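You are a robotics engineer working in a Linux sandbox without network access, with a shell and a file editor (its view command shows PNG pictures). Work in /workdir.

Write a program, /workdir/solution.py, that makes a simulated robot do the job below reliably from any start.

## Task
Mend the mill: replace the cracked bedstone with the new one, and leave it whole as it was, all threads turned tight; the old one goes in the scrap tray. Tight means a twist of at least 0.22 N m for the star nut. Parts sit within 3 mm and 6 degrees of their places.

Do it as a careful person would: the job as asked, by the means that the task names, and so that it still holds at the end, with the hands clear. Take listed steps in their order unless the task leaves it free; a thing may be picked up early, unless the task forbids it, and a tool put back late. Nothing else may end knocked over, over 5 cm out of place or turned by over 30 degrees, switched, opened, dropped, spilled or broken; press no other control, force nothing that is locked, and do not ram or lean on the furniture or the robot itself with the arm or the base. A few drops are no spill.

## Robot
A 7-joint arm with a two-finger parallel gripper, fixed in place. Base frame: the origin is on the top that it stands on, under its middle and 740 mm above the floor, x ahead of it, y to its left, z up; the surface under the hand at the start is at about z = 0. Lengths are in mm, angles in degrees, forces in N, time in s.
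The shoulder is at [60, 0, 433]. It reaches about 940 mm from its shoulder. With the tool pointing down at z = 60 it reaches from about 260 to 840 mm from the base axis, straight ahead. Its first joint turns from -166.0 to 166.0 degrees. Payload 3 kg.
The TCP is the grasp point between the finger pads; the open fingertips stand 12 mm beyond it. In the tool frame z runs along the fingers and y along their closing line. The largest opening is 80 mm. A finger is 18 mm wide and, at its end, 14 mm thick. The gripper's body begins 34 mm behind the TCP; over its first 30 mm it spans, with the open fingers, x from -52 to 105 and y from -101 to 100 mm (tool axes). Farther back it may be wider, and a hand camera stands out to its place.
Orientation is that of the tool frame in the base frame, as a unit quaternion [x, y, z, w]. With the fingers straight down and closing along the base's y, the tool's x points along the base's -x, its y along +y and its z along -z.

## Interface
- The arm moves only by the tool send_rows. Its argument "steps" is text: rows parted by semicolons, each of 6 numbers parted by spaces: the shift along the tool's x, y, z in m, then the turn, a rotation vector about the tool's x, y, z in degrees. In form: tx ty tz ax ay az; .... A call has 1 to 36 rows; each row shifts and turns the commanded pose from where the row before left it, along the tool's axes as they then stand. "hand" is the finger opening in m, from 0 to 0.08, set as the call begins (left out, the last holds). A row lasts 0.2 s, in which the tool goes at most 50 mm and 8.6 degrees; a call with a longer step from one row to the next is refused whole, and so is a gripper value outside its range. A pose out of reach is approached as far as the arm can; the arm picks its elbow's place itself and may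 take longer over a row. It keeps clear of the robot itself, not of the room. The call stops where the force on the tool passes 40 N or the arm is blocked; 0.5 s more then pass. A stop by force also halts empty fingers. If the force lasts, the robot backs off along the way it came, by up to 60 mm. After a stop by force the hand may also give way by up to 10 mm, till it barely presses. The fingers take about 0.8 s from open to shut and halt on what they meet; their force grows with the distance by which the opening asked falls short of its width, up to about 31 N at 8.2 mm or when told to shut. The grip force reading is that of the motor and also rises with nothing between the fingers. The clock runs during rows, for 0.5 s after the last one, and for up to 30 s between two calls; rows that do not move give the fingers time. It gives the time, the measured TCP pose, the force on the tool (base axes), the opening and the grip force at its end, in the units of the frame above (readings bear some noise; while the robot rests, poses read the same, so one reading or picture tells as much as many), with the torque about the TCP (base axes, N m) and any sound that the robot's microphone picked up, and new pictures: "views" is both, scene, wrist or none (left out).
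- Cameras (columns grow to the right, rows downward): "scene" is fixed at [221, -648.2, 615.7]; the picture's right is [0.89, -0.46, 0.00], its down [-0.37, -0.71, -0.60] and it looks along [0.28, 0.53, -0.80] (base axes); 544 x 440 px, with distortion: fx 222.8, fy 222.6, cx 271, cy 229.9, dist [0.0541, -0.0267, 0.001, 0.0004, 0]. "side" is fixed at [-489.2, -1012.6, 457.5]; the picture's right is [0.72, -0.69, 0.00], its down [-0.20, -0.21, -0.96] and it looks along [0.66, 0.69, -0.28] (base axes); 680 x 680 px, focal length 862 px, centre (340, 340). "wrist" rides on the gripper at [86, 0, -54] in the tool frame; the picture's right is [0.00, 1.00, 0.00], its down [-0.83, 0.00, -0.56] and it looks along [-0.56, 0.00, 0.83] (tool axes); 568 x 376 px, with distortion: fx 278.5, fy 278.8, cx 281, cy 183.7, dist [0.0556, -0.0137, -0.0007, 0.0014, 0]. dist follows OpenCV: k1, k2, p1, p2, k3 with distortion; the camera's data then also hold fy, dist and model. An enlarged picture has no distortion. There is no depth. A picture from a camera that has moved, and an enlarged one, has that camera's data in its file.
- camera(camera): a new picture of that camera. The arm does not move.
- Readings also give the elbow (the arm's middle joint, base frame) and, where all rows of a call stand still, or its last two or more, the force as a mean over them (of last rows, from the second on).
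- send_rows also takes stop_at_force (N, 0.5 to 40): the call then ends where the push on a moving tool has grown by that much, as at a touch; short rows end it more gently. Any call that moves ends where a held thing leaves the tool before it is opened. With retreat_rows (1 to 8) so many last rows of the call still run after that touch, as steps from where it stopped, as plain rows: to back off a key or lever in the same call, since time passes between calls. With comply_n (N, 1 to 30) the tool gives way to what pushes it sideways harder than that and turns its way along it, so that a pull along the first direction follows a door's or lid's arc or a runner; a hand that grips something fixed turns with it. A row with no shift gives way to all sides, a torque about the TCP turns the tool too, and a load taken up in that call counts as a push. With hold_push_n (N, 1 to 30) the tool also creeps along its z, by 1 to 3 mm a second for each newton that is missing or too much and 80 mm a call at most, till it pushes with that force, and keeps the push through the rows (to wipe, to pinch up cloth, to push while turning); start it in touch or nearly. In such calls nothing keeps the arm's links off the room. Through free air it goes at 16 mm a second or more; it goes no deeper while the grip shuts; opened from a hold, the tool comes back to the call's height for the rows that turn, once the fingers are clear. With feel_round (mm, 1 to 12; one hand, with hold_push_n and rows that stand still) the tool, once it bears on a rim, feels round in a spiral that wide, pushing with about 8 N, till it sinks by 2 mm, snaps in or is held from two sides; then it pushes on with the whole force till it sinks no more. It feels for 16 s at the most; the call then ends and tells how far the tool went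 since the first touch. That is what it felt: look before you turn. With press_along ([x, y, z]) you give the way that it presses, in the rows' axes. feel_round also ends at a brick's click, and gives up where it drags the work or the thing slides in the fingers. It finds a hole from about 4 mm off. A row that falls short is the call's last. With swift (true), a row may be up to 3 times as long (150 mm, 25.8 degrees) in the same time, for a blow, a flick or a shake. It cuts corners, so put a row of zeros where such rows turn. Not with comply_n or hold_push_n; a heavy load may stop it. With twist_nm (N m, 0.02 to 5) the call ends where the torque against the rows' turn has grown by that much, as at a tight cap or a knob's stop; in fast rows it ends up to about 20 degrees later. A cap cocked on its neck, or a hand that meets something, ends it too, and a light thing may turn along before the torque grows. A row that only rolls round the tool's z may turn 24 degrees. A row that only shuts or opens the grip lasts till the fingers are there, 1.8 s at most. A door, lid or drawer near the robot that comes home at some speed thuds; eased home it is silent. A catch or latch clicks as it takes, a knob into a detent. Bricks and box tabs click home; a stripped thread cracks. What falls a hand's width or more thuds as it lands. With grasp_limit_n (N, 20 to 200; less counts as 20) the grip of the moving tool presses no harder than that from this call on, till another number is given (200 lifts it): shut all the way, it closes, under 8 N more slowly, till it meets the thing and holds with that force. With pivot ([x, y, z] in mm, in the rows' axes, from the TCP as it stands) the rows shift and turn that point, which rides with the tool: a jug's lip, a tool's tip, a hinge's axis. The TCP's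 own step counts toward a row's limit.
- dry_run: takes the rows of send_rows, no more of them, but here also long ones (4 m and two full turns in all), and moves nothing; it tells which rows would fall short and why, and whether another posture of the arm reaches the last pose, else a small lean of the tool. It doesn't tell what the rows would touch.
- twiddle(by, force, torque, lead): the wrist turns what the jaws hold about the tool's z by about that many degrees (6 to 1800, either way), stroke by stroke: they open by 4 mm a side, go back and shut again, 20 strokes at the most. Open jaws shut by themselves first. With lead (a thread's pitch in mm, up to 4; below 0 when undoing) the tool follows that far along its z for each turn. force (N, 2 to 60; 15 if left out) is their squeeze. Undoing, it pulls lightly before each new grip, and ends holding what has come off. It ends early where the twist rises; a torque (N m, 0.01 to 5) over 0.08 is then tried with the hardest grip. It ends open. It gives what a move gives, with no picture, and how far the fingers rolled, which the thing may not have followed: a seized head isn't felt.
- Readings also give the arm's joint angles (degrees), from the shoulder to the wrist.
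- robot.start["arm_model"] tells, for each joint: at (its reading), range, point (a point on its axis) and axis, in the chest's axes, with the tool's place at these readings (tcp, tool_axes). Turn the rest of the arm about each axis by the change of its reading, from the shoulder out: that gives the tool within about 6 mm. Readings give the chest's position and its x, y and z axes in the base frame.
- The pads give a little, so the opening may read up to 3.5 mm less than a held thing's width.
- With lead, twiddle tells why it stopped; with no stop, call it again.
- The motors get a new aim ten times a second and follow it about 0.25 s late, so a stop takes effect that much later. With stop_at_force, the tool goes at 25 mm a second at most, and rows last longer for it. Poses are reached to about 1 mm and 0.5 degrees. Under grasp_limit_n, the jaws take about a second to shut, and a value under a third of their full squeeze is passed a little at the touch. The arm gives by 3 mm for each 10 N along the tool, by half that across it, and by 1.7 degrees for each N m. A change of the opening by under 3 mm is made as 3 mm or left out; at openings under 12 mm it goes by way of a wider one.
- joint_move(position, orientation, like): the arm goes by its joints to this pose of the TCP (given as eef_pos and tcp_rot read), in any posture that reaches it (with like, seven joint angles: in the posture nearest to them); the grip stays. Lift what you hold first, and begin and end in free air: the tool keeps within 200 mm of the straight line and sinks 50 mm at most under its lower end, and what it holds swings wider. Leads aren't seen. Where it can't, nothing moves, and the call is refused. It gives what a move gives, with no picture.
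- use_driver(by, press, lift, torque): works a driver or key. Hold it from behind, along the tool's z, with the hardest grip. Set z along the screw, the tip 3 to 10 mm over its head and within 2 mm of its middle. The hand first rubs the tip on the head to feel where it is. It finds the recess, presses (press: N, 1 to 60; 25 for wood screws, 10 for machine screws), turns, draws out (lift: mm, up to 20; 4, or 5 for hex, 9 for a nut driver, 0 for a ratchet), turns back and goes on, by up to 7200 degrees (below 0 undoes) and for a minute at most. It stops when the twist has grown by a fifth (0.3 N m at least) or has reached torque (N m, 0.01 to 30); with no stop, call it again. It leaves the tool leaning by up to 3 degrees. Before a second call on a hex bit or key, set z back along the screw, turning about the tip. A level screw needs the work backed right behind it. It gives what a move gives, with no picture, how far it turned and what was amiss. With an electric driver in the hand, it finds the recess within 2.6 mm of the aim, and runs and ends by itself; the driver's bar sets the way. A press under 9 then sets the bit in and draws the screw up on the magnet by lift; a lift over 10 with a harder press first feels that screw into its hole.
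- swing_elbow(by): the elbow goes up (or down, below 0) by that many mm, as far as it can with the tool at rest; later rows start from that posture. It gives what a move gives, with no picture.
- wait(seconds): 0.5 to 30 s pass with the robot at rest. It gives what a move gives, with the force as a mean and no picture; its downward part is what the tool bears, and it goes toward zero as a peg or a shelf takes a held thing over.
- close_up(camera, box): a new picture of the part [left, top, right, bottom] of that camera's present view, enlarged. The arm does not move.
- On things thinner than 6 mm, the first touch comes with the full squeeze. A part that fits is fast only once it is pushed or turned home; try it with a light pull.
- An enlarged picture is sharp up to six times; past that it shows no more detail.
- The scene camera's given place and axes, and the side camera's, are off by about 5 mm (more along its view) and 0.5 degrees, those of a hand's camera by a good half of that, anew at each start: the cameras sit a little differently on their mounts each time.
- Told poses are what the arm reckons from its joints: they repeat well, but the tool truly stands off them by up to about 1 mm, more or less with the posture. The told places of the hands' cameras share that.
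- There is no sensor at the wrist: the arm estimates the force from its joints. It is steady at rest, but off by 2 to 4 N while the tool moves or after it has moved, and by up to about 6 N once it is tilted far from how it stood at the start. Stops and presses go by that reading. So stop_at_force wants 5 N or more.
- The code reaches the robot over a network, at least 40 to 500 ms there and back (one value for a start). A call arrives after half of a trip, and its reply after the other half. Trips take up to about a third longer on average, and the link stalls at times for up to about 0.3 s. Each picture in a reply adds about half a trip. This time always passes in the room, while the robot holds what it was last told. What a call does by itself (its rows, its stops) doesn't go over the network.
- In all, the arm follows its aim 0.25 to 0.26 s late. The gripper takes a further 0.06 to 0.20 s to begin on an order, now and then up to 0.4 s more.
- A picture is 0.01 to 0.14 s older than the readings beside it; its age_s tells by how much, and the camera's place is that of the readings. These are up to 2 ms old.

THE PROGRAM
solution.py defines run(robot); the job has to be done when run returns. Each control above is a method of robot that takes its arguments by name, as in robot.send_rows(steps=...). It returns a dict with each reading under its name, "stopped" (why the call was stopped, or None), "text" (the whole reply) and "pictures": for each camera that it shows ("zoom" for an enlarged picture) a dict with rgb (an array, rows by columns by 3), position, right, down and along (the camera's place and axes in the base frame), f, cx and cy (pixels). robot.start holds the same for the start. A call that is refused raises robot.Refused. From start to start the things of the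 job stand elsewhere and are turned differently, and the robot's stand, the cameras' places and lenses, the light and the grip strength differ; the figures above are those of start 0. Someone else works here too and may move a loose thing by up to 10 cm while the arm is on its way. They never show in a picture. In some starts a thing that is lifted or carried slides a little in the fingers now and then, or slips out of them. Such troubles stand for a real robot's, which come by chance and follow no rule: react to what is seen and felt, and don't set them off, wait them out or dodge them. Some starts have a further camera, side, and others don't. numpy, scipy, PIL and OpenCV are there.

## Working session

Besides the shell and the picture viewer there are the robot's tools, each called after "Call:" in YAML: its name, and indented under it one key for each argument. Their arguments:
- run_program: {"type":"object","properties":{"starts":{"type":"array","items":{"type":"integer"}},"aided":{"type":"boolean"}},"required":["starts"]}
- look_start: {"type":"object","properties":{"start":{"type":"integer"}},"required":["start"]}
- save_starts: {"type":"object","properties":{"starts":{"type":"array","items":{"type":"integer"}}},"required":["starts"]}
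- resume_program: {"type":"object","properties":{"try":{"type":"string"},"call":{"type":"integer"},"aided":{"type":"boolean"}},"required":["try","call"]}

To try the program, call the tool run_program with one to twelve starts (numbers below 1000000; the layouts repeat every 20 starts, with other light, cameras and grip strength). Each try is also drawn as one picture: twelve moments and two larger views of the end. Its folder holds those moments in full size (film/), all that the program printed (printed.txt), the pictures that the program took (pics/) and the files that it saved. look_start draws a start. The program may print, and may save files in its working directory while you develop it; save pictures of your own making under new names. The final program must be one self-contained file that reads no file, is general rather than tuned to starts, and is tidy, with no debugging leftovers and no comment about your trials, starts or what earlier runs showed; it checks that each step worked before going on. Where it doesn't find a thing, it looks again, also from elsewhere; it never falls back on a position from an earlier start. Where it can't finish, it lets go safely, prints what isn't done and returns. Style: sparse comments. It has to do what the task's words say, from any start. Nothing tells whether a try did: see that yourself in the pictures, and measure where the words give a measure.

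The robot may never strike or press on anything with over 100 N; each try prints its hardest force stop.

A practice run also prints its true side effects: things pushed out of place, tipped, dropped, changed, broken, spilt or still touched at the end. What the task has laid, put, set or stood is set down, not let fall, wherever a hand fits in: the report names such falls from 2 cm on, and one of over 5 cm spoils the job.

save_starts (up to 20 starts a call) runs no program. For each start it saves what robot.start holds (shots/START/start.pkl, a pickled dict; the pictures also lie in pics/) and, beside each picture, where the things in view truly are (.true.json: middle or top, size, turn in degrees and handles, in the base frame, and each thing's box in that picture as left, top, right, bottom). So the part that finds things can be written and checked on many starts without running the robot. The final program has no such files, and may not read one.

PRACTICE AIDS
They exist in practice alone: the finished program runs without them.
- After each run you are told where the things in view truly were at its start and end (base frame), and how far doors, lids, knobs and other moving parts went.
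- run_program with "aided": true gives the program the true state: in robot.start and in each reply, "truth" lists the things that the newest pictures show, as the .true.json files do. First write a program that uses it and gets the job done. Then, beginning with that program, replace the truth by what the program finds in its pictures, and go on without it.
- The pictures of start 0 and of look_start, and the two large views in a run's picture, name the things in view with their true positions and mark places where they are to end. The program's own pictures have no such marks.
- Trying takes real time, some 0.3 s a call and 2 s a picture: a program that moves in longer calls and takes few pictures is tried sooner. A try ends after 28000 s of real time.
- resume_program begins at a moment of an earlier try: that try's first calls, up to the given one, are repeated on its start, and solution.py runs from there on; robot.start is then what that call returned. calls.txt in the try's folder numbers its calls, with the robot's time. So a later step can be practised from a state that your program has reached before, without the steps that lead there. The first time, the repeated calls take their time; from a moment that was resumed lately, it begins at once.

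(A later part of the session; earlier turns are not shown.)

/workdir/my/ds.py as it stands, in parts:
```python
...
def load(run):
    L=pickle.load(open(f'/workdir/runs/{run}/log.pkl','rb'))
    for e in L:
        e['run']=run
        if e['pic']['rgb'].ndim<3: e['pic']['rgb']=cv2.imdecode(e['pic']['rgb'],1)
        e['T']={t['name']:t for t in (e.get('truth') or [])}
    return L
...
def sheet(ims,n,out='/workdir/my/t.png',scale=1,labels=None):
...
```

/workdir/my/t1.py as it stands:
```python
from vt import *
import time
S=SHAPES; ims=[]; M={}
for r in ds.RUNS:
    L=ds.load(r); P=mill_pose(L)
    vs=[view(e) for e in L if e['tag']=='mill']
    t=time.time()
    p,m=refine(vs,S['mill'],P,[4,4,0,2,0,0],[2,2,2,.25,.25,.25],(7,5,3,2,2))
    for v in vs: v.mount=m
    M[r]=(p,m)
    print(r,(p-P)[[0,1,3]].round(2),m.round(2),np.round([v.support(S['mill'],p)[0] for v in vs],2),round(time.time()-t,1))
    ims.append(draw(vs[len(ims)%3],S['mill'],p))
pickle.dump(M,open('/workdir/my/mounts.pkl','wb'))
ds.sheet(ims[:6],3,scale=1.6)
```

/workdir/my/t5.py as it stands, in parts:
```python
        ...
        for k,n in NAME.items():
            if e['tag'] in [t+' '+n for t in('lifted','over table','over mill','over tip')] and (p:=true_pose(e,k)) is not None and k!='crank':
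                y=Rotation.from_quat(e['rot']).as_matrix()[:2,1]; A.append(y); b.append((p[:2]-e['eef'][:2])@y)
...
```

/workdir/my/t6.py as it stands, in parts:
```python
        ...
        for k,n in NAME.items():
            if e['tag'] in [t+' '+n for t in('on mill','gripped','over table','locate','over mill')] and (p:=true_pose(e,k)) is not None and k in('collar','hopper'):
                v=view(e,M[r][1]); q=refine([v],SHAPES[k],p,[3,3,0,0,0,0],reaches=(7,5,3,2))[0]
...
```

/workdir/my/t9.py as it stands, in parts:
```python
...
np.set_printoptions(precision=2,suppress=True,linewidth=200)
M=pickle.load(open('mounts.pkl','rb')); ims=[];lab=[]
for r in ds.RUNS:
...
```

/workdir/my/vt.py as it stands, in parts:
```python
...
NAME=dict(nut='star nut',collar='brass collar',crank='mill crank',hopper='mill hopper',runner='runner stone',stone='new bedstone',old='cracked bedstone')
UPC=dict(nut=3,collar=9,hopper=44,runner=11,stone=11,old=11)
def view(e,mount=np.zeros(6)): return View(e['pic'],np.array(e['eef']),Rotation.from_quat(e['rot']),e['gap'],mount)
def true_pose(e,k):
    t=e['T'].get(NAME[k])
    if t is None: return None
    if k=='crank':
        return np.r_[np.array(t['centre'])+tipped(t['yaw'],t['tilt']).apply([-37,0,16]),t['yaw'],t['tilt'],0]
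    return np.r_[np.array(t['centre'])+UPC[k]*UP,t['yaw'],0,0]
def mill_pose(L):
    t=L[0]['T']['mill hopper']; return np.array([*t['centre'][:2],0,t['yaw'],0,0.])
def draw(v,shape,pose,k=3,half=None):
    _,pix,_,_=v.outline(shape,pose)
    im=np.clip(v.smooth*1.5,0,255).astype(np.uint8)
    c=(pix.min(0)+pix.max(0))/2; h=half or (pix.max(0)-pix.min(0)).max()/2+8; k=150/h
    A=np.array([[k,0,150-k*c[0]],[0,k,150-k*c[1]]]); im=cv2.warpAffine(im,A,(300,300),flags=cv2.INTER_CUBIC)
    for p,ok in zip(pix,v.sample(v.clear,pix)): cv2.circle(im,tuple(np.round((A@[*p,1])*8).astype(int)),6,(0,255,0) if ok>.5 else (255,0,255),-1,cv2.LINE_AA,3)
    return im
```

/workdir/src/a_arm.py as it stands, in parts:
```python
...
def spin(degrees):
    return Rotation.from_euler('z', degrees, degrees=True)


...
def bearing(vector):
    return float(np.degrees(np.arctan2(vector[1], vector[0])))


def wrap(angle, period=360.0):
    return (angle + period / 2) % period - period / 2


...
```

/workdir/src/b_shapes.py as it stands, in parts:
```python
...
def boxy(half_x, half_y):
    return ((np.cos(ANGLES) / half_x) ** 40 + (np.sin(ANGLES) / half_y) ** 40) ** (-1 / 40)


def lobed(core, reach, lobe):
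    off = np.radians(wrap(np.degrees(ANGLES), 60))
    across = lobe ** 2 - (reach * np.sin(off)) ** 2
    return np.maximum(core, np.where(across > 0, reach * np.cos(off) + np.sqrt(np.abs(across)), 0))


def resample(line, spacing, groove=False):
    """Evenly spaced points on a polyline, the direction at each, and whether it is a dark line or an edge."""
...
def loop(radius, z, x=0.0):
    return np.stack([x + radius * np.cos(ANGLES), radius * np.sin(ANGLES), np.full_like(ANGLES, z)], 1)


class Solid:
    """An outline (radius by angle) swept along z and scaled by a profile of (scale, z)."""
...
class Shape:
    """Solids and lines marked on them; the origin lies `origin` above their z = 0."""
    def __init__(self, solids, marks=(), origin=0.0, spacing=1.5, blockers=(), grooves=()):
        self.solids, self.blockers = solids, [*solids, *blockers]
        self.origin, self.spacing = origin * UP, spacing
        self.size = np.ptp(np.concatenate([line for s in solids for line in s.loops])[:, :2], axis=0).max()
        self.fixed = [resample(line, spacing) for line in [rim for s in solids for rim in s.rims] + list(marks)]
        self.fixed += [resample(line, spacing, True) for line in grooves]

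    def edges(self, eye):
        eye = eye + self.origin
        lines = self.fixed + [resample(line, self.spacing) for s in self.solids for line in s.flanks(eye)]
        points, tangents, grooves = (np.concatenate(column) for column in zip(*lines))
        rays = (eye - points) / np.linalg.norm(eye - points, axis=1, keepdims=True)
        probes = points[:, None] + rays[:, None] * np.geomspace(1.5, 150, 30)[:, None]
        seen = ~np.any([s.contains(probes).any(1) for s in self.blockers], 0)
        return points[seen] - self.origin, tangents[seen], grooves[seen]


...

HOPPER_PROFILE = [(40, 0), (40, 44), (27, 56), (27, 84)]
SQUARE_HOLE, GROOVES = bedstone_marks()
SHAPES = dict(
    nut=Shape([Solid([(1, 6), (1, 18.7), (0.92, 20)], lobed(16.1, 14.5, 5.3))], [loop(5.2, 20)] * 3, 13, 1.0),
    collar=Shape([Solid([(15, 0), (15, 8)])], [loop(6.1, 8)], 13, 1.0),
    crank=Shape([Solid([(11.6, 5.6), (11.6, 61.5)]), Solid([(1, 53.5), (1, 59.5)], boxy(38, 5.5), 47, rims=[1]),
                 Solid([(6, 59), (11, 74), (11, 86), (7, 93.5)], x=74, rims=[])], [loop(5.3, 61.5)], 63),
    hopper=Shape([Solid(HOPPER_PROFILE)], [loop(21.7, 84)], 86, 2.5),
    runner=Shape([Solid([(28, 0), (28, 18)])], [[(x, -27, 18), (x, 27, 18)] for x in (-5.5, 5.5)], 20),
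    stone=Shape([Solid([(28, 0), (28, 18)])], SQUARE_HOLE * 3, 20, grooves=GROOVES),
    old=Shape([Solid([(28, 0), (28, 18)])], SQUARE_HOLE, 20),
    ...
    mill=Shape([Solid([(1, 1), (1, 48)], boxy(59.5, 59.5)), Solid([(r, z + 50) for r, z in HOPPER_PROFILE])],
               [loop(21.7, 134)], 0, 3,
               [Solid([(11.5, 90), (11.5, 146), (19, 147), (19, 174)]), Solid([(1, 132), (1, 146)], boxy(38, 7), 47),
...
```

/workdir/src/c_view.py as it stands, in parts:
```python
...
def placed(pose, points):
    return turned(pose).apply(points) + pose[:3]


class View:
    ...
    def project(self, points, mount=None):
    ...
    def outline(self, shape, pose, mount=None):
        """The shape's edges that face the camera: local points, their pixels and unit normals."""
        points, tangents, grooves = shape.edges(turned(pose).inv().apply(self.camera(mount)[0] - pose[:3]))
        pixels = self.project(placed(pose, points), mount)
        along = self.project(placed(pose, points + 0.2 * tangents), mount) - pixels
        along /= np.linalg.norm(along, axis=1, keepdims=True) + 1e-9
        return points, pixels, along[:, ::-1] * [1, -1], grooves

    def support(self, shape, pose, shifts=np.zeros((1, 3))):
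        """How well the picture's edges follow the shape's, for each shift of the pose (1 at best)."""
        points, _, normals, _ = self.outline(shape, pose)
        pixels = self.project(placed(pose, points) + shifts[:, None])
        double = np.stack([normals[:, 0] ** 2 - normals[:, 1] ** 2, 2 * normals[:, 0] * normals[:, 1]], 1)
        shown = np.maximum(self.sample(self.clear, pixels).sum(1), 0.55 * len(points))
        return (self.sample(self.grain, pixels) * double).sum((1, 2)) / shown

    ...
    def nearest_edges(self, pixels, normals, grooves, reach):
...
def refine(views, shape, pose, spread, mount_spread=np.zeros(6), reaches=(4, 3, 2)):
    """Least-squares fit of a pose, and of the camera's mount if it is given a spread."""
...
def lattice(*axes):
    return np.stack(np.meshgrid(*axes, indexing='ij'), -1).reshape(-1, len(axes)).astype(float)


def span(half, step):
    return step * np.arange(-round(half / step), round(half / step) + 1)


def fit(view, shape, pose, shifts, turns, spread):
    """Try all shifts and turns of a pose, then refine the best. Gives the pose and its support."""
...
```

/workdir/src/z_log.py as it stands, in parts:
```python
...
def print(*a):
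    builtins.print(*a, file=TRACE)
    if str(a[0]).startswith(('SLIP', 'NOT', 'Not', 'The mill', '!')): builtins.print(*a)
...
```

View /workdir/my/t.png

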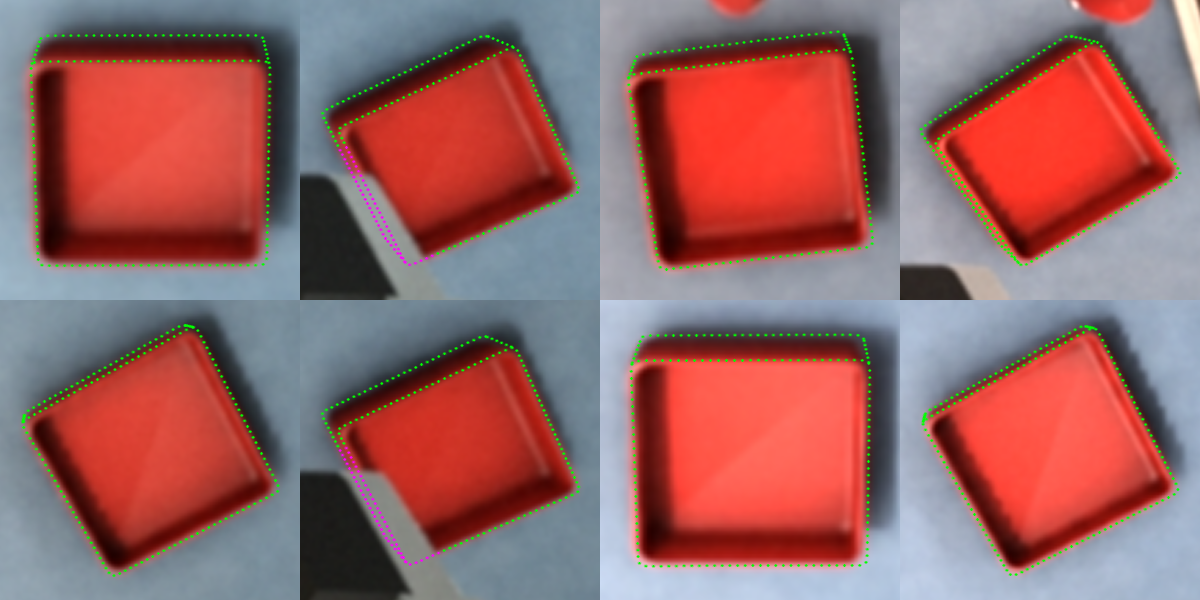

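```bash
cd /workdir && python - <<'E'
s=open('src/b_shapes.py').read()
s=s.replace("""        self.fixed += [resample(line, spacing, True) for line in grooves]
""","""        self.fine = [resample(line, spacing, True) for line in grooves]
""")
s=s.replace("""        points, tangents, grooves = (np""","""        lines += self.fine if np.linalg.norm(eye) < 260 else []
        points, tangents, grooves = (np""")
open('src/b_shapes.py','w').write(s)
E
cat > my/t10.py <<'E'
from vt import *
import time,sys
np.set_printoptions(precision=2,suppress=True,linewidth=200)
M=pickle.load(open('mounts.pkl','rb')); SYM=dict(nut=60,collar=0,hopper=0,runner=180,stone=90,crank=360,old=90)
def in_hand(v,k,e,yaw,twist):
    R=Rotation.from_quat(e['rot']); p0=np.r_[e['eef'],yaw,0,twist]
    shifts=R.apply(lattice(span(9,1.5),[0],np.arange(-6,17,1.5)))
    turns=lattice([0],span(12,4),span(12,4) if SYM[k] and k!='nut' else [0])
    return fit(v,SHAPES[k],p0,shifts,turns,[2,2,2,0,3,3*(SYM[k]>0)])
res={}; bad=[]; lab=[]
for r in ds.RUNS:
    L=ds.load(r)
    for e in L:
        for k,n in NAME.items():
            if e['tag'] in('over mill '+n,'over tip '+n) and n in e['T'] and e['gap']>15:
                t=e['T'][n]; R=Rotation.from_quat(e['rot']); yaw=bearing(R.as_matrix()[:,1])-90
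                v=view(e,M[r][1]); t0=time.time()
                q,s=in_hand(v,k,e,yaw,e['extra'][1] if k!='nut' else 0)
                c=placed(q,[37,0,-16] if k=='crank' else [0,0,-UPC[k]])
                d=spin(-yaw).apply(c-np.array(t['centre'])); dy=wrap(q[3]+q[5]-t['yaw'],SYM[k]) if SYM[k] else 0
                row=[*d,dy,abs(q[4])-t['tilt'],s,time.time()-t0]
                res.setdefault(k,[]).append(row)
                if np.abs(d).max()>1.8 or abs(dy)>2.5 or abs(row[4])>2.5 or len(res[k])==1: bad.append(draw(v,SHAPES[k],q)); lab.append(f'{r[9:]} {d.round(1)} {dy:.0f} {q[4]:.0f}/{t["tilt"]:.0f} {s:.2f}')
for k,a in res.items():
    a=np.array(a); print(k,len(a),'mean',a[:,:5].mean(0),'sd',a[:,:5].std(0),'max',np.abs(a[:,:5]).max(0),'support',a[:,5].min().round(2),a[:,5].mean().round(2),'t',a[:,6].mean().round(1))
print(len(bad)); bad and ds.sheet(bad[:18],6,labels=lab)
E
cd my && time python t10.py
```

```text
stone 12 mean [-0.66 -0.32  0.17 -0.1   1.46] sd [0.45 0.38 0.24 0.28 0.72] max [1.44 0.98 0.57 0.65 2.39] support 0.83 0.87 t 0.5
runner 12 mean [-0.63 -0.2  -0.07 -0.29  2.71] sd [0.49 0.48 0.81 0.34 1.21] max [1.18 1.06 1.2  0.75 4.11] support 0.84 0.88 t 0.3
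hopper 12 mean [ 0.29 -0.06 -1.9   0.    0.45] sd [0.41 0.35 0.96 0.   0.29] max [1.24 0.73 2.79 0.   1.14] support 0.64 0.72 t 0.1
crank 12 mean [-1.79  0.23  1.73  0.32 -0.3 ] sd [0.57 0.42 0.58 0.61 0.85] max [3.17 0.82 2.89 1.12 1.9 ] support 0.68 0.74 t 0.5
collar 12 mean [ 0.12 -0.17 -0.62  0.    0.37] sd [0.63 0.39 0.32 0.   0.46] max [1.13 0.83 1.42 0.   1.05] support 0.66 0.69 t 0.1
nut 10 mean [-1.26 -0.17  0.18  0.39  0.22] sd [0.6  0.28 0.34 0.6  0.39] max [2.13 0.52 0.61 1.16 0.76] support 0.64 0.69 t 0.1
32
real	0m25.262s
user	0m25.142s
sys	0m0.271s
```

View /workdir/my/t.png

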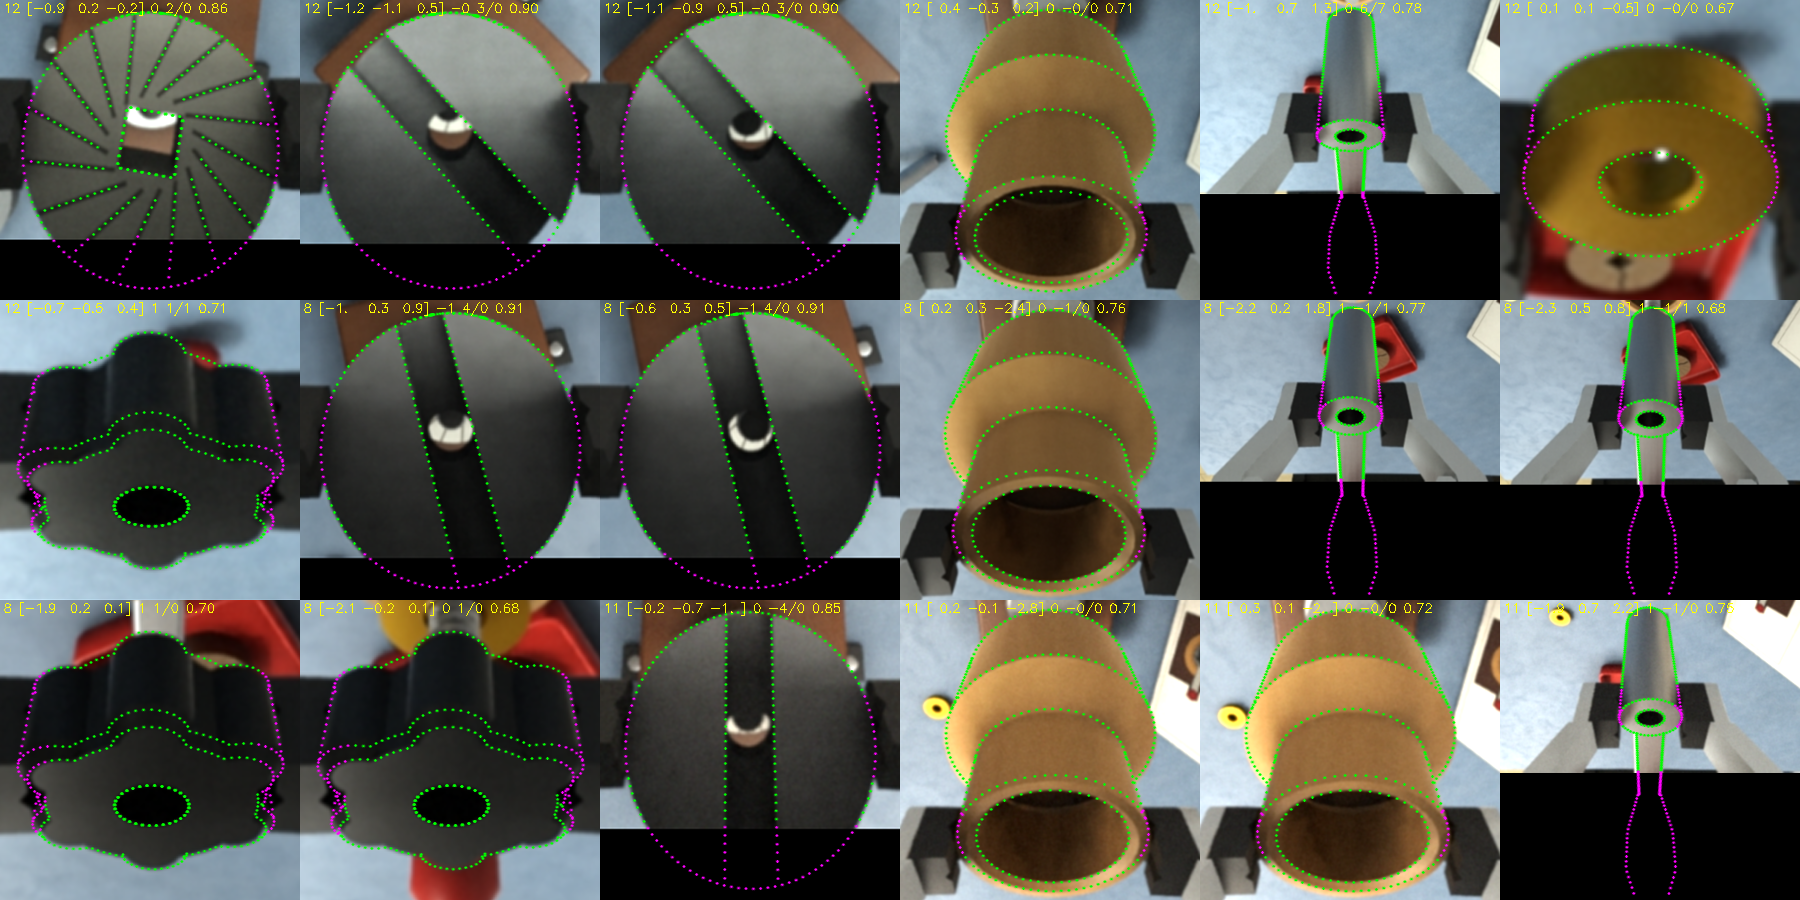

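```bash
cd /workdir && cat > my/t11.py <<'E'
from vt import *
import time,sys
np.set_printoptions(precision=2,suppress=True,linewidth=200)
M=pickle.load(open('mounts.pkl','rb')); SYM=dict(nut=60,collar=0,hopper=0,runner=180,stone=90,crank=360,old=90)
B=dict(
 nut=([16.1,14.5,5.3,6,18.7,.92,20,5.2],lambda p:Shape([Solid([(1,p[3]),(1,p[4]),(p[5],p[6])],lobed(*p[:3]))],[loop(p[7],p[6])]*3,13,1.0)),
 collar=([15,0,8,6.1],lambda p:Shape([Solid([(p[0],p[1]),(p[0],p[2])])],[loop(p[3],p[2])],13,1.0)),
 crank=([11.6,5.6,61.5,5.3,59.5,5.5],lambda p:Shape([Solid([(p[0],p[1]),(p[0],p[2])]),Solid([(1,53.5),(1,p[4])],boxy(38,p[5]),47,rims=[1]),Solid([(6,59),(11,74),(11,86),(7,93.5)],x=74,rims=[])],[loop(p[3],p[2])],63)),
 hopper=([40,0,44,27,56,84,21.7],lambda p:Shape([Solid([(p[0],p[1]),(p[0],p[2]),(p[3],p[4]),(p[3],p[5])])],[loop(p[6],p[5])],86,2.5)),
 runner=([28,0,18,5.5],lambda p:Shape([Solid([(p[0],p[1]),(p[0],p[2])])],[[(x,-27,p[2]),(x,27,p[2])] for x in (-p[3],p[3])],20)),
 stone=([28,0,18],lambda p:Shape([Solid([(p[0],p[1]),(p[0],p[2])])],SQUARE_HOLE*3,20,grooves=GROOVES)))
D=[e for r in ds.RUNS for e in ds.load(r) if e['cam']=='wrist']
for k,(p,build) in B.items():
    n=NAME[k]; items=[]
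    for e in D:
        if e['tag'] in('over mill '+n,'gripped '+n,'locate '+n) and n in e['T'] and (q:=true_pose(e,k)) is not None and (e['T'][n]['tilt']<.7 or (k=='crank' and e['T'][n]['tilt']>34)) and np.linalg.norm(q[:2]-e['eef'][:2])<15:
            items.append((view(e,M[e['run']][1]),q))
    p=np.array(p,float); p0=p.copy()
    for it in range(4):
        sh=build(p); J=[];R=[]
        for v,q in items:
            pts,pix,nrm,gr=v.outline(sh,q); hits,w=v.nearest_edges(pix,nrm,gr,4 if it<2 else 2.5)
            r=((pix-hits)*nrm).sum(1); cols=[]
            for j in range(len(p)):
                h=.002 if p0[j]==.92 else .05; pp=p.copy(); pp[j]+=h
                cols.append(j)
            items_j=(v,q,pts,pix,nrm,r,w); J.append(items_j)
        from scipy.spatial import cKDTree
        A=[];b=[]
        shs=[build(p+np.eye(len(p))[j]*(.002 if p0[j]==.92 else .05)) for j in range(len(p))]
        for v,q,pts,pix,nrm,r,w in J:
            cols=[]
            for j,s2 in enumerate(shs):
                p2,x2,_,_=v.outline(s2,q); dd,i=cKDTree(p2).query(pts)
                cols.append(np.where(dd<.1,((x2[i]-pix)*nrm).sum(1),0)/(.002 if p0[j]==.92 else .05))
            ww=w/np.sqrt(1+(r/1.0)**2); A.append(np.array(cols).T*ww[:,None]); b.append(-r*ww)
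        A=np.vstack(A); b=np.concatenate(b); p=p+np.linalg.lstsq(np.vstack([A,3*np.eye(len(p))]),np.r_[b,3*(p0-p)],rcond=None)[0]
    print(k,len(items),p0,'->',p)
E
cd my && time python t11.py
```

```text
nut 12 [16.1  14.5   5.3   6.   18.7   0.92 20.    5.2 ] -> [16.16 14.53  5.12  5.71 18.2   0.92 19.55  5.16]
collar 21 [15.   0.   8.   6.1] -> [14.98 -0.64  7.46  6.21]
crank 15 [11.6  5.6 61.5  5.3 59.5  5.5] -> [11.85  5.77 61.54  5.25 60.08  5.5 ]
hopper 26 [40.   0.  44.  27.  56.  84.  21.7] -> [40.    0.06 43.5  27.01 55.43 83.67 21.89]
runner 29 [28.   0.  18.   5.5] -> [28.48  0.14 16.21  5.6 ]
stone 27 [28.  0. 18.] -> [28.33  0.08 16.92]
real	0m14.998s
user	0m14.838s
sys	0m1.132s
```

```bash
cd /workdir && cat > my/t12.py <<'E'
from vt import *
ims=[]
for r,tag in (('015_start8','on mill runner stone'),('015_start11','locate runner stone'),('015_start11','gripped runner stone'),('015_start17','over table runner stone'),('015_start17','on mill brass collar'),('015_start17','gripped new bedstone')):
    L=ds.load(r); e=[e for e in L if e['tag']==tag][0]; k=[k for k,n in NAME.items() if tag.endswith(n)][0]
    v=view(e); c=v.project(true_pose(e,k)[:3]-[0,0,5]); h=95 if 'gripped' in tag or 'over' in tag else 50
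    A=np.array([[250/h,0,250-250/h*c[0]],[0,250/h,250-250/h*c[1]]])
    ims.append(np.clip(255*(cv2.warpAffine(e['pic']['rgb'],A,(500,500),flags=cv2.INTER_CUBIC)/255)**.6,0,255).astype(np.uint8))
ds.sheet(ims,3)
E
cd my && python t12.py
```

```text
(no output)
```

View /workdir/my/t.png

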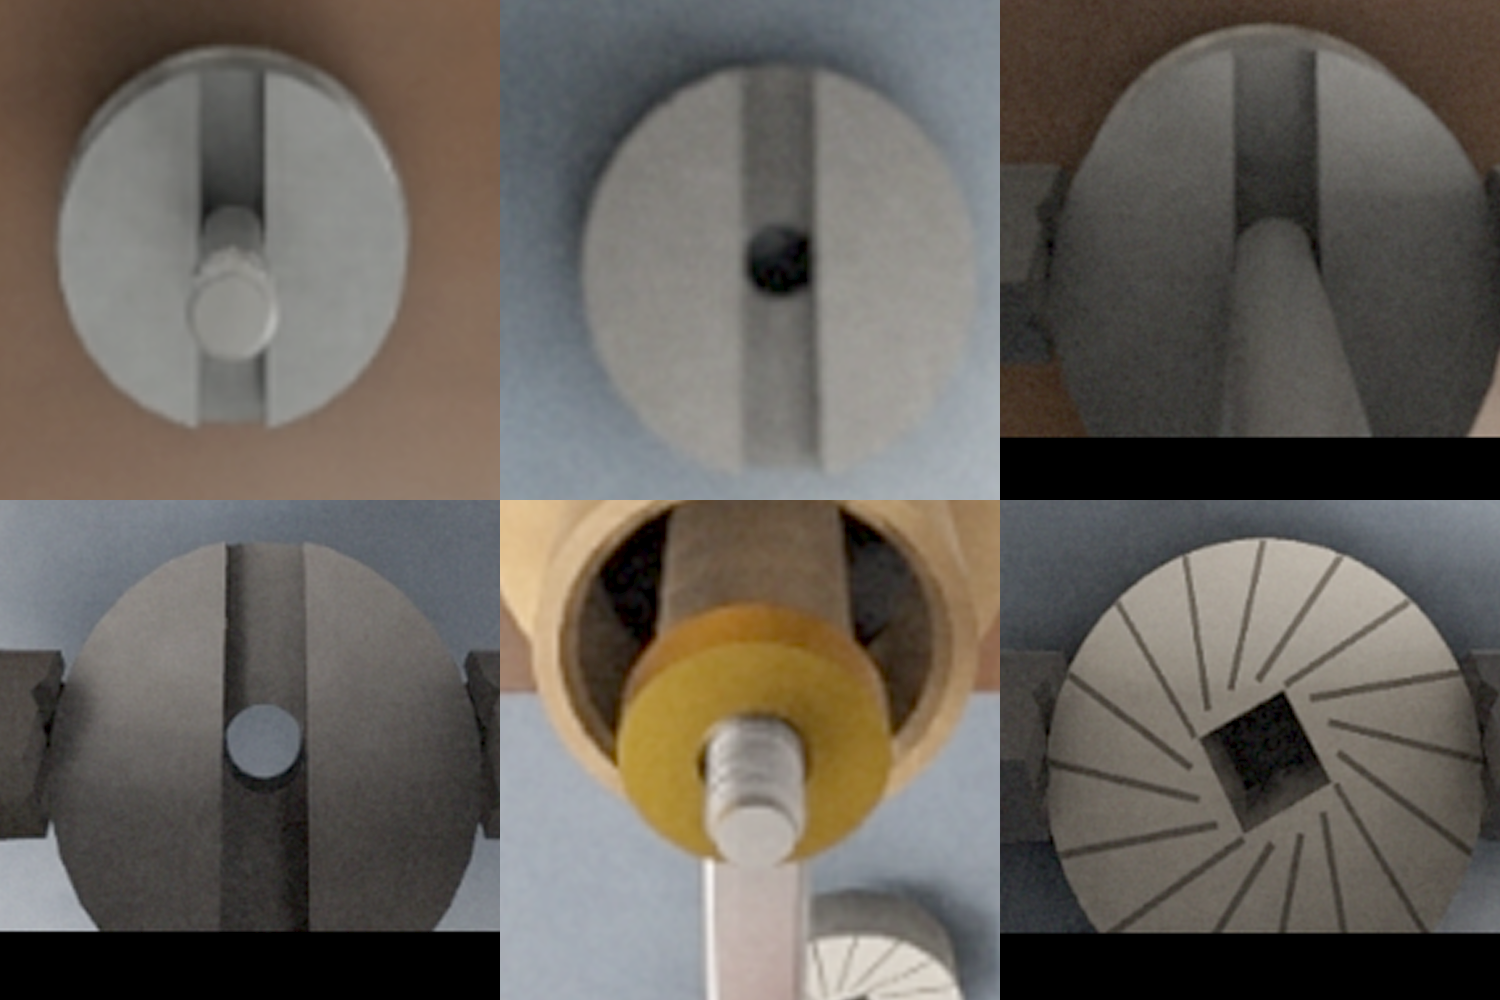

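```bash
cd /workdir && python - <<'E'
s=open('src/b_shapes.py').read()
s=s.replace("Solid([(1, 6), (1, 18.7), (0.92, 20)], lobed(16.1, 14.5, 5.3))], [loop(5.2, 20)] * 3","Solid([(1, 5.7), (1, 18.3), (0.92, 19.6)], lobed(16.2, 14.5, 5.1))], [loop(5.2, 19.6)] * 3")
s=s.replace("Solid([(15, 0), (15, 8)])], [loop(6.1, 8)]","Solid([(15, 0), (15, 7.6)])], [loop(6.2, 7.6)]")
s=s.replace("Solid([(11.6, 5.6), (11.6, 61.5)]), Solid([(1, 53.5), (1, 59.5)]","Solid([(11.9, 5.8), (11.9, 61.5)]), Solid([(1, 53.5), (1, 60)]")
s=s.replace("[(40, 0), (40, 44), (27, 56), (27, 84)]","[(40, 0), (40, 43.5), (27, 55.5), (27, 83.7)]").replace("loop(21.7, 84)","loop(21.9, 83.7)").replace("loop(21.7, 134)","loop(21.9, 133.7)")
s=s.replace("runner=Shape([Solid([(28, 0), (28, 18)])], [[(x, -27, 18), (x, 27, 18)] for x in (-5.5, 5.5)], 20)","runner=Shape([Solid([(28.2, 0), (28.2, 17.3)])], [[(x, -27, 17.3), (x, 27, 17.3)] for x in (-5.5, 5.5)] + [loop(5.3, 11.5)] * 3, 20)")
s=s.replace("stone=Shape([Solid([(28, 0), (28, 18)])]","stone=Shape([Solid([(28.2, 0), (28.2, 17.3)])]")
open('src/b_shapes.py','w').write(s)
E
cat > my/t10.py <<'E'
from vt import *
import time,sys
np.set_printoptions(precision=2,suppress=True,linewidth=200)
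M=pickle.load(open('mounts.pkl','rb')); SYM=dict(nut=60,collar=0,hopper=0,runner=180,stone=90,crank=360,old=90)
def in_hand(v,k,e,yaw,twist,tilt=0):
    R=Rotation.from_quat(e['rot']); p0=np.r_[e['eef'],yaw,tilt,twist]
    shifts=R.apply(lattice(span(9,1.5),[0],np.arange(-6,17,1.5)))
    turns=lattice([0],span(12,4),span(12,4) if SYM[k] and k!='nut' else [0])
    return fit(v,SHAPES[k],p0,shifts,turns,[2,2,2,0,3,3*(SYM[k]>0)])
res={}; dif={}; bad=[]; lab=[]
for r in ds.RUNS:
    L=ds.load(r); ref={}
    for e in L:
        for k,n in NAME.items():
            if k!='old' and e['tag'] in('gripped '+n,'over mill '+n,'over tip '+n) and n in e['T'] and e['gap']>15 and (e['eef'][2]<90 or 'over' in e['tag']):
                t=e['T'][n]; R=Rotation.from_quat(e['rot']); yaw=bearing(R.as_matrix()[:,1])-90
                v=view(e,M[r][1]); t0=time.time(); g='gripped' in e['tag']
                q,s=in_hand(v,k,e,yaw,e['extra'][1] if k!='nut' else 0,35*(g and k=='crank'))
                c=placed(q,[37,0,-16] if k=='crank' else [0,0,-UPC[k]])
                d=R.inv().apply(c-np.array(t['centre'])); dy=wrap(q[3]+q[5]-t['yaw'],SYM[k]) if SYM[k] else 0
                dt=q[4]-t['tilt']*np.sign(q[4])
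                row=np.array([*d,dy,dt,s,time.time()-t0])
                if g: ref[k]=row; res.setdefault(k+' g',[]).append(row); continue
                res.setdefault(k,[]).append(row); dif.setdefault(k+' diff',[]).append(row-ref[k])
for k,a in sorted([*res.items(),*dif.items()]):
    a=np.array(a); print(f'{k:12}',len(a),'mean',a[:,:5].mean(0),'sd',a[:,:5].std(0),'max',np.abs(a[:,:5]).max(0),'support',a[:,5].min().round(2))
E
cd my && python t1.py && python t4.py && python t10.py
```

```text
013_start12 [0.04 0.52 0.13] [ 0.22 -1.87  1.51  0.4  -0.04 -0.06] [0.78 0.89 0.83] 0.4
015_start0 [-0.63  0.13  0.16] [-2.48 -1.41 -0.05  0.24 -0.01 -0.1 ] [0.8  0.89 0.81] 0.4
015_start3 [ 0.   -0.23  0.15] [ 0.07 -0.67  3.8   0.12  0.05  0.04] [0.8  0.9  0.82] 0.4
015_start5 [ 0.58  0.35 -0.28] [ 0.99  0.61 -3.11  0.21 -0.11 -0.05] [0.8  0.89 0.84] 0.3
015_start8 [-0.41 -0.08 -0.07] [ 1.7  -0.41  0.69  0.33 -0.23 -0.11] [0.8  0.9  0.83] 0.3
015_start11 [0.01 0.12 0.32] [-3.15 -2.45  3.44  0.18  0.2   0.06] [0.77 0.89 0.79] 0.5
015_start13 [ 0.12 -0.55 -0.01] [-1.66  1.46  4.89  0.32  0.16  0.07] [0.77 0.88 0.77] 0.5
015_start14 [ 0.55 -0.1  -0.22] [-3.77 -1.81 -3.63  0.48  0.12  0.  ] [0.75 0.86 0.77] 0.4
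015_start17 [ 0.09 -0.16  0.07] [-0.99 -1.68 -0.52  0.1  -0.04 -0.06] [0.78 0.89 0.8 ] 0.2
nut 13 rms [0.46 0.53 0.47] max [0.97 1.01 0.81] support 0.72 0.74 t 0.1 rel mill [0.52 0.42]
collar 15 rms [0.61 0.39 0.  ] max [1.12 0.7  0.  ] support 0.92 0.93 t 0.0 rel mill [0.6  0.45]
crank 14 rms [0.51 0.51 0.12] max [0.91 0.78 0.24] support 0.69 0.72 t 0.1 rel mill [0.6  0.44]
hopper 14 rms [0.37 0.49 0.  ] max [0.67 1.13 0.  ] support 0.84 0.88 t 0.0 rel mill [0.35 0.49]
runner 16 rms [0.65 0.46 0.27] max [1.49 0.88 0.52] support 0.77 0.81 t 0.1 rel mill [0.6  0.35]
stone 11 rms [0.47 0.41 0.5 ] max [0.94 0.77 0.95] support 0.82 0.85 t 0.1 rel mill [0.55 0.43]
0
collar       12 mean [ 1.18 -0.18 -0.36  0.    0.13] sd [0.71 0.41 0.38 0.   0.45] max [2.17 0.85 1.04 0.   0.83] support 0.66
collar diff  12 mean [-0.23  0.02  0.28  0.    0.16] sd [0.23 0.51 0.32 0.   0.76] max [0.49 0.82 0.76 0.   1.82] support -0.25
collar g     6 mean [ 1.41 -0.2  -0.64  0.   -0.02] sd [0.75 0.47 0.33 0.   0.45] max [2.24 0.94 1.06 0.   0.99] support 0.84
crank        12 mean [ 0.53  0.21 -0.51  0.28 -0.37] sd [0.53 0.4  0.57 0.63 0.52] max [1.44 0.81 1.72 1.05 1.56] support 0.71
crank diff   12 mean [-0.05  0.49 -0.04  0.11 -0.08] sd [0.65 0.56 0.83 1.06 0.5 ] max [1.04 1.23 1.77 2.18 1.17] support -0.07
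crank g      6 mean [ 0.57 -0.28 -0.47  0.18 -0.29] sd [0.36 0.23 0.5  0.62 0.08] max [1.37 0.64 1.54 1.17 0.4 ] support 0.67
hopper       12 mean [-0.28 -0.08  1.94  0.    0.06] sd [0.39 0.36 1.06 0.   0.48] max [0.98 0.73 2.91 0.   1.09] support 0.64
hopper diff  12 mean [ 0.28 -0.17 -0.1   0.   -0.26] sd [0.49 0.57 1.07 0.   0.68] max [1.02 1.08 2.34 0.   1.25] support -0.17
hopper g     6 mean [-0.56  0.09  2.04  0.    0.32] sd [0.5  0.43 0.75 0.   0.48] max [1.14 0.65 2.84 0.   0.95] support 0.76
nut          10 mean [ 1.93 -0.18 -0.7   0.43  0.29] sd [0.51 0.25 0.26 0.6  0.38] max [2.69 0.51 1.12 1.4  0.81] support 0.64
nut diff     10 mean [-0.09 -0.12 -0.02  0.27 -0.29] sd [0.56 0.48 0.27 0.76 0.32] max [1.15 0.82 0.35 1.52 0.77] support -0.05
nut g        5 mean [ 2.01 -0.06 -0.68  0.16  0.58] sd [0.56 0.26 0.16 0.68 0.1 ] max [2.69 0.44 0.83 1.29 0.71] support 0.65
runner       12 mean [ 0.46 -0.2   0.5  -0.3   1.44] sd [0.84 0.47 0.45 0.34 2.38] max [1.46 1.05 1.54 0.74 3.99] support 0.84
runner diff  12 mean [-0.25 -0.11  0.02 -0.21  0.69] sd [0.76 0.41 0.47 0.46 2.78] max [1.72 1.   0.87 0.91 4.57] support -0.06
runner g     8 mean [ 0.71  0.    0.46 -0.08  0.72] sd [0.48 0.41 0.15 0.32 1.35] max [1.06 0.82 0.67 0.52 2.34] support 0.89
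stone        12 mean [ 0.19 -0.34  0.54 -0.09 -0.35] sd [0.34 0.38 0.37 0.28 0.77] max [0.77 1.01 1.25 0.64 1.17] support 0.82
stone diff   12 mean [-0.36 -0.67  0.31  0.2  -0.42] sd [0.56 0.54 0.29 0.35 1.19] max [1.26 1.73 0.74 0.99 2.35] support -0.11
stone g      7 mean [ 0.5   0.24  0.3  -0.28  0.01] sd [0.38 0.33 0.26 0.38 0.98] max [1.08 0.87 0.7  0.95 1.56] support 0.9
```

```bash
cd /workdir && cat > my/t13.py <<'E'
from vt import *
from scipy.spatial import cKDTree
np.set_printoptions(precision=2,suppress=True,linewidth=200)
def dims(p,build,items,n=3):
    p=np.array(p,float); p0=p.copy(); H=np.where(p0==.92,.002,.05)
    for it in range(n):
        sh=build(p); shs=[build(p+np.eye(len(p))[j]*H[j]) for j in range(len(p))]; A=[];b=[]
        for v,q in items:
            pts,pix,nrm,gr=v.outline(sh,q); hits,w=v.nearest_edges(pix,nrm,gr,4 if it<1 else 2.5); r=((pix-hits)*nrm).sum(1); cols=[]
            for j,s2 in enumerate(shs):
                p2,x2,_,_=v.outline(s2,q); dd,i=cKDTree(p2).query(pts); cols.append(np.where(dd<.15,((x2[i]-pix)*nrm).sum(1),0)/H[j])
            ww=w/np.sqrt(1+(r/1.0)**2); A.append(np.array(cols).T*ww[:,None]); b.append(-r*ww)
        A=np.vstack(A); b=np.concatenate(b); p=p+np.linalg.lstsq(np.vstack([A,1*np.eye(len(p))]),np.r_[b,1*(p0-p)],rcond=None)[0]
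    return p
BL=SHAPES['mill'].blockers[2:]
build=lambda p:Shape([Solid([(1,p[1]),(1,p[2])],boxy(p[0],p[0])),Solid([(p[3],50),(p[3],p[4]),(p[5],p[6]),(p[5],p[7])])],[loop(p[8],p[7])],0,3,BL)
p=[59.5,1,48,40,93.5,27,105.5,133.7,21.9]
Ls={r:ds.load(r) for r in ds.RUNS}; V={r:[view(e) for e in L if e['tag']=='mill'] for r,L in Ls.items()}
for it in range(3):
    sh=build(p); M={}
    for r,L in Ls.items():
        for v in V[r]: v.mount=np.zeros(6)
        M[r]=refine(V[r],sh,mill_pose(L),[4,4,0,2,0,0],[2,2,2,.25,.25,.25],(7,5,3,2,2))
    A=np.array([m for _,m in M.values()]); mean=A.mean(0); print(np.array(p),'mean',mean,'sd',A.std(0))
    items=[]
    for r in Ls:
        for v in V[r]: v.mount=M[r][1]-mean; items.append((v,M[r][0]))
    p=dims(p,build,items)
print(p)
E
cd my && python t13.py
```

```text
[ 59.5   1.   48.   40.   93.5  27.  105.5 133.7  21.9] mean [-1.01 -0.91  0.78  0.26  0.01 -0.02] sd [1.79 1.21 2.8  0.12 0.13 0.06]
[ 59.34  12.32  47.5   40.3   93.87  26.7  103.88 132.12  22.86] mean [-0.43 -1.26  0.89  0.28  0.11  0.06] sd [1.87 2.31 2.65 0.47 0.14 0.08]
[ 59.56  22.01  46.75  40.39  94.3   26.41 102.88 131.66  22.92] mean [-1.    0.35  0.54 -0.1  -0.01 -0.04] sd [1.76 1.92 3.06 0.32 0.32 0.23]
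[ 59.78  21.62  45.9   40.46  94.57  26.28 102.33 131.46  22.73]
```

```bash
cd /workdir && cp my/t1.py my/t1b.py && sed -i "s/vs=\[view(e) for e in L if e\['tag'\]=='mill'\]/vs=[view(e) for e in L if e['tag']=='mill']+[view(e) for e in L if e['tag']=='survey'][:1]*2+[view(e) for e in L if e['tag']=='survey'][3:]*2/" my/t1b.py && cd my && python t1b.py && python t4.py && python t10.py | grep -v ' g '
```

```text
013_start12 [0.04 0.52 0.04] [ 0.44 -1.65  1.82  0.32  0.03 -0.12] [0.78 0.89 0.83 0.86 0.86 0.85 0.85] 0.8
015_start0 [-0.64  0.14 -0.05] [-2.83 -0.98  0.31  0.12 -0.05 -0.28] [0.8  0.9  0.81 0.88 0.88 0.85 0.85] 0.9
015_start3 [-0.01 -0.24 -0.03] [ 0.04 -0.1   3.92 -0.02  0.1  -0.15] [0.8  0.9  0.82 0.86 0.86 0.85 0.85] 0.9
015_start5 [0.57 0.36 0.12] [ 0.41  0.61 -2.98  0.2  -0.33  0.26] [0.8  0.89 0.84 0.88 0.88 0.86 0.86] 0.8
015_start8 [-0.41 -0.07  0.03] [ 1.61 -0.15  0.83  0.26 -0.29  0.03] [0.8  0.9  0.83 0.87 0.87 0.86 0.86] 0.6
015_start11 [-0.02  0.11  0.05] [-3.09 -2.35  3.42  0.16  0.26 -0.17] [0.77 0.89 0.8  0.86 0.86 0.83 0.83] 0.6
015_start13 [ 0.13 -0.54  0.14] [-2.09  1.95  5.27  0.18  0.03  0.16] [0.78 0.88 0.77 0.86 0.86 0.84 0.84] 1.0
015_start14 [ 0.53 -0.09  0.02] [-4.25 -1.48 -3.66  0.42 -0.02  0.13] [0.75 0.86 0.77 0.85 0.85 0.82 0.82] 0.8
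015_start17 [ 0.12 -0.17  0.12] [-0.85 -1.   -0.09 -0.08 -0.03  0.02] [0.79 0.89 0.8  0.88 0.88 0.84 0.84] 0.8
nut 13 rms [0.48 0.54 0.45] max [1.03 0.98 0.87] support 0.72 0.74 t 0.1 rel mill [0.52 0.42]
collar 15 rms [0.66 0.38 0.  ] max [1.23 0.69 0.  ] support 0.92 0.93 t 0.0 rel mill [0.62 0.43]
crank 14 rms [0.47 0.44 0.18] max [1.04 0.74 0.31] support 0.69 0.72 t 0.1 rel mill [0.52 0.4 ]
hopper 14 rms [0.4  0.51 0.  ] max [0.68 1.2  0.  ] support 0.84 0.88 t 0.0 rel mill [0.36 0.51]
runner 16 rms [0.71 0.48 0.19] max [1.7  0.83 0.43] support 0.77 0.81 t 0.2 rel mill [0.66 0.39]
stone 11 rms [0.52 0.37 0.57] max [1.18 0.93 0.86] support 0.82 0.84 t 0.1 rel mill [0.58 0.37]
0
collar       12 mean [ 0.89 -0.21 -0.26  0.    0.24] sd [0.72 0.53 0.3  0.   0.43] max [1.93 0.97 0.97 0.   0.88] support 0.65
collar diff  12 mean [-0.32  0.02  0.34  0.    0.11] sd [0.19 0.52 0.28 0.   0.71] max [0.56 0.83 0.71 0.   1.65] support -0.26
crank        12 mean [ 0.24  0.2  -0.34  0.31 -0.28] sd [0.55 0.35 0.7  0.61 0.55] max [0.99 0.81 1.83 1.2  1.53] support 0.72
crank diff   12 mean [-0.05  0.49 -0.03  0.1  -0.08] sd [0.64 0.56 0.85 1.06 0.5 ] max [1.04 1.22 1.9  2.17 1.18] support -0.07
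hopper       12 mean [-0.5  -0.11  2.19  0.    0.02] sd [0.31 0.36 0.88 0.   0.4 ] max [1.19 0.79 3.19 0.   0.94] support 0.64
hopper diff  12 mean [ 0.32 -0.17  0.1   0.   -0.55] sd [0.45 0.58 1.24 0.   0.71] max [1.01 1.06 2.75 0.   1.24] support -0.18
nut          10 mean [ 1.6  -0.19 -0.56  0.42  0.4 ] sd [0.55 0.21 0.19 0.64 0.44] max [2.53 0.43 0.87 1.41 0.99] support 0.64
nut diff     10 mean [-0.08 -0.12 -0.02  0.41 -0.27] sd [0.56 0.49 0.25 1.05 0.34] max [1.18 0.82 0.33 2.39 0.77] support -0.04
runner       12 mean [ 0.14 -0.22  0.63 -0.29  1.42] sd [0.86 0.51 0.4  0.3  2.53] max [1.27 1.   1.47 0.75 4.1 ] support 0.83
runner diff  12 mean [-0.26 -0.11  0.03 -0.21  0.58] sd [0.75 0.41 0.48 0.46 2.73] max [1.71 1.01 0.87 0.91 4.4 ] support -0.07
stone        12 mean [-0.04 -0.37  0.67 -0.06  0.12] sd [0.54 0.41 0.39 0.25 0.99] max [1.02 1.23 1.36 0.6  1.64] support 0.82
stone diff   12 mean [-0.29 -0.67  0.32  0.2  -0.06] sd [0.58 0.54 0.27 0.33 1.07] max [1.24 1.73 0.74 0.94 2.46] support -0.11
```

```bash
cd /workdir && cat > my/t14.py <<'E'
from vt import *
np.set_printoptions(precision=2,suppress=True,linewidth=200)
M=pickle.load(open('mounts.pkl','rb'))
for r in ds.RUNS:
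    L=ds.load(r)
    for e in L:
        n='runner stone';k='runner'
        if e['tag'] in('over mill '+n,'over table '+n) and n in e['T'] and e['gap']>15:
            t=e['T'][n]; R=Rotation.from_quat(e['rot']); yaw=bearing(R.as_matrix()[:,1])-90; v=view(e,M[r][1]); out=[]
            for t0 in (-8,0,8):
                q,s=fit(v,SHAPES[k],np.r_[e['eef'],yaw,t0,e['extra'][1]],R.apply(lattice(span(9,1.5),[0],np.arange(-6,17,1.5))),lattice([0],[0],span(12,4)),[2,2,2,0,3,3])
                q2=refine([v],SHAPES[k],q,[2,2,2,0,3,3],reaches=(4,4,3,3,2,2))[0]
                out.append(f'{q[4]:.1f}>{q2[4]:.1f} {v.support(SHAPES[k],q2)[0]:.3f}')
            print(r,e['tag'][:9],t['tilt'],out)
E
cd my && python t14.py
```

```text
013_start12 over tabl 0 ['-0.9>0.1 0.859', '0.3>0.3 0.859', '3.5>2.2 0.844']
013_start12 over mill 0 ['0.1>2.4 0.903', '2.4>2.6 0.905', '2.6>2.6 0.904']
015_start3 over tabl 0 ['0.7>2.6 0.836', '2.5>2.9 0.835', '4.9>4.6 0.834']
015_start5 over tabl 1 ['-0.7>0.5 0.877', '0.8>0.8 0.877', '5.5>5.4 0.846']
015_start8 over tabl 0 ['0.2>2.3 0.865', '2.1>2.4 0.866', '4.7>4.3 0.876']
015_start8 over mill 0 ['0.0>1.0 0.909', '1.0>1.1 0.909', '4.1>4.1 0.909']
015_start11 over tabl 0 ['-0.4>1.6 0.889', '1.6>1.8 0.886', '3.8>3.6 0.901']
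015_start11 over mill 0 ['-1.7>-0.8 0.859', '1.9>2.2 0.790', '2.3>2.1 0.790']
015_start13 over tabl 1 ['-0.5>1.2 0.860', '1.2>1.4 0.860', '5.8>5.4 0.822']
015_start13 over mill 0 ['-0.2>0.2 0.877', '0.2>0.3 0.877', '4.3>4.1 0.894']
015_start14 over tabl 0 ['2.2>3.3 0.829', '2.8>3.3 0.852', '3.9>3.9 0.897']
015_start14 over mill 0 ['-1.2>-0.5 0.841', '-0.4>-0.3 0.841', '2.6>2.6 0.849']
015_start17 over tabl 4 ['-2.8>-1.7 0.859', '-0.7>-1.1 0.859', '4.4>3.8 0.833']
015_start17 over mill 1 ['0.3>2.6 0.904', '2.4>2.6 0.903', '2.7>2.6 0.904']
```

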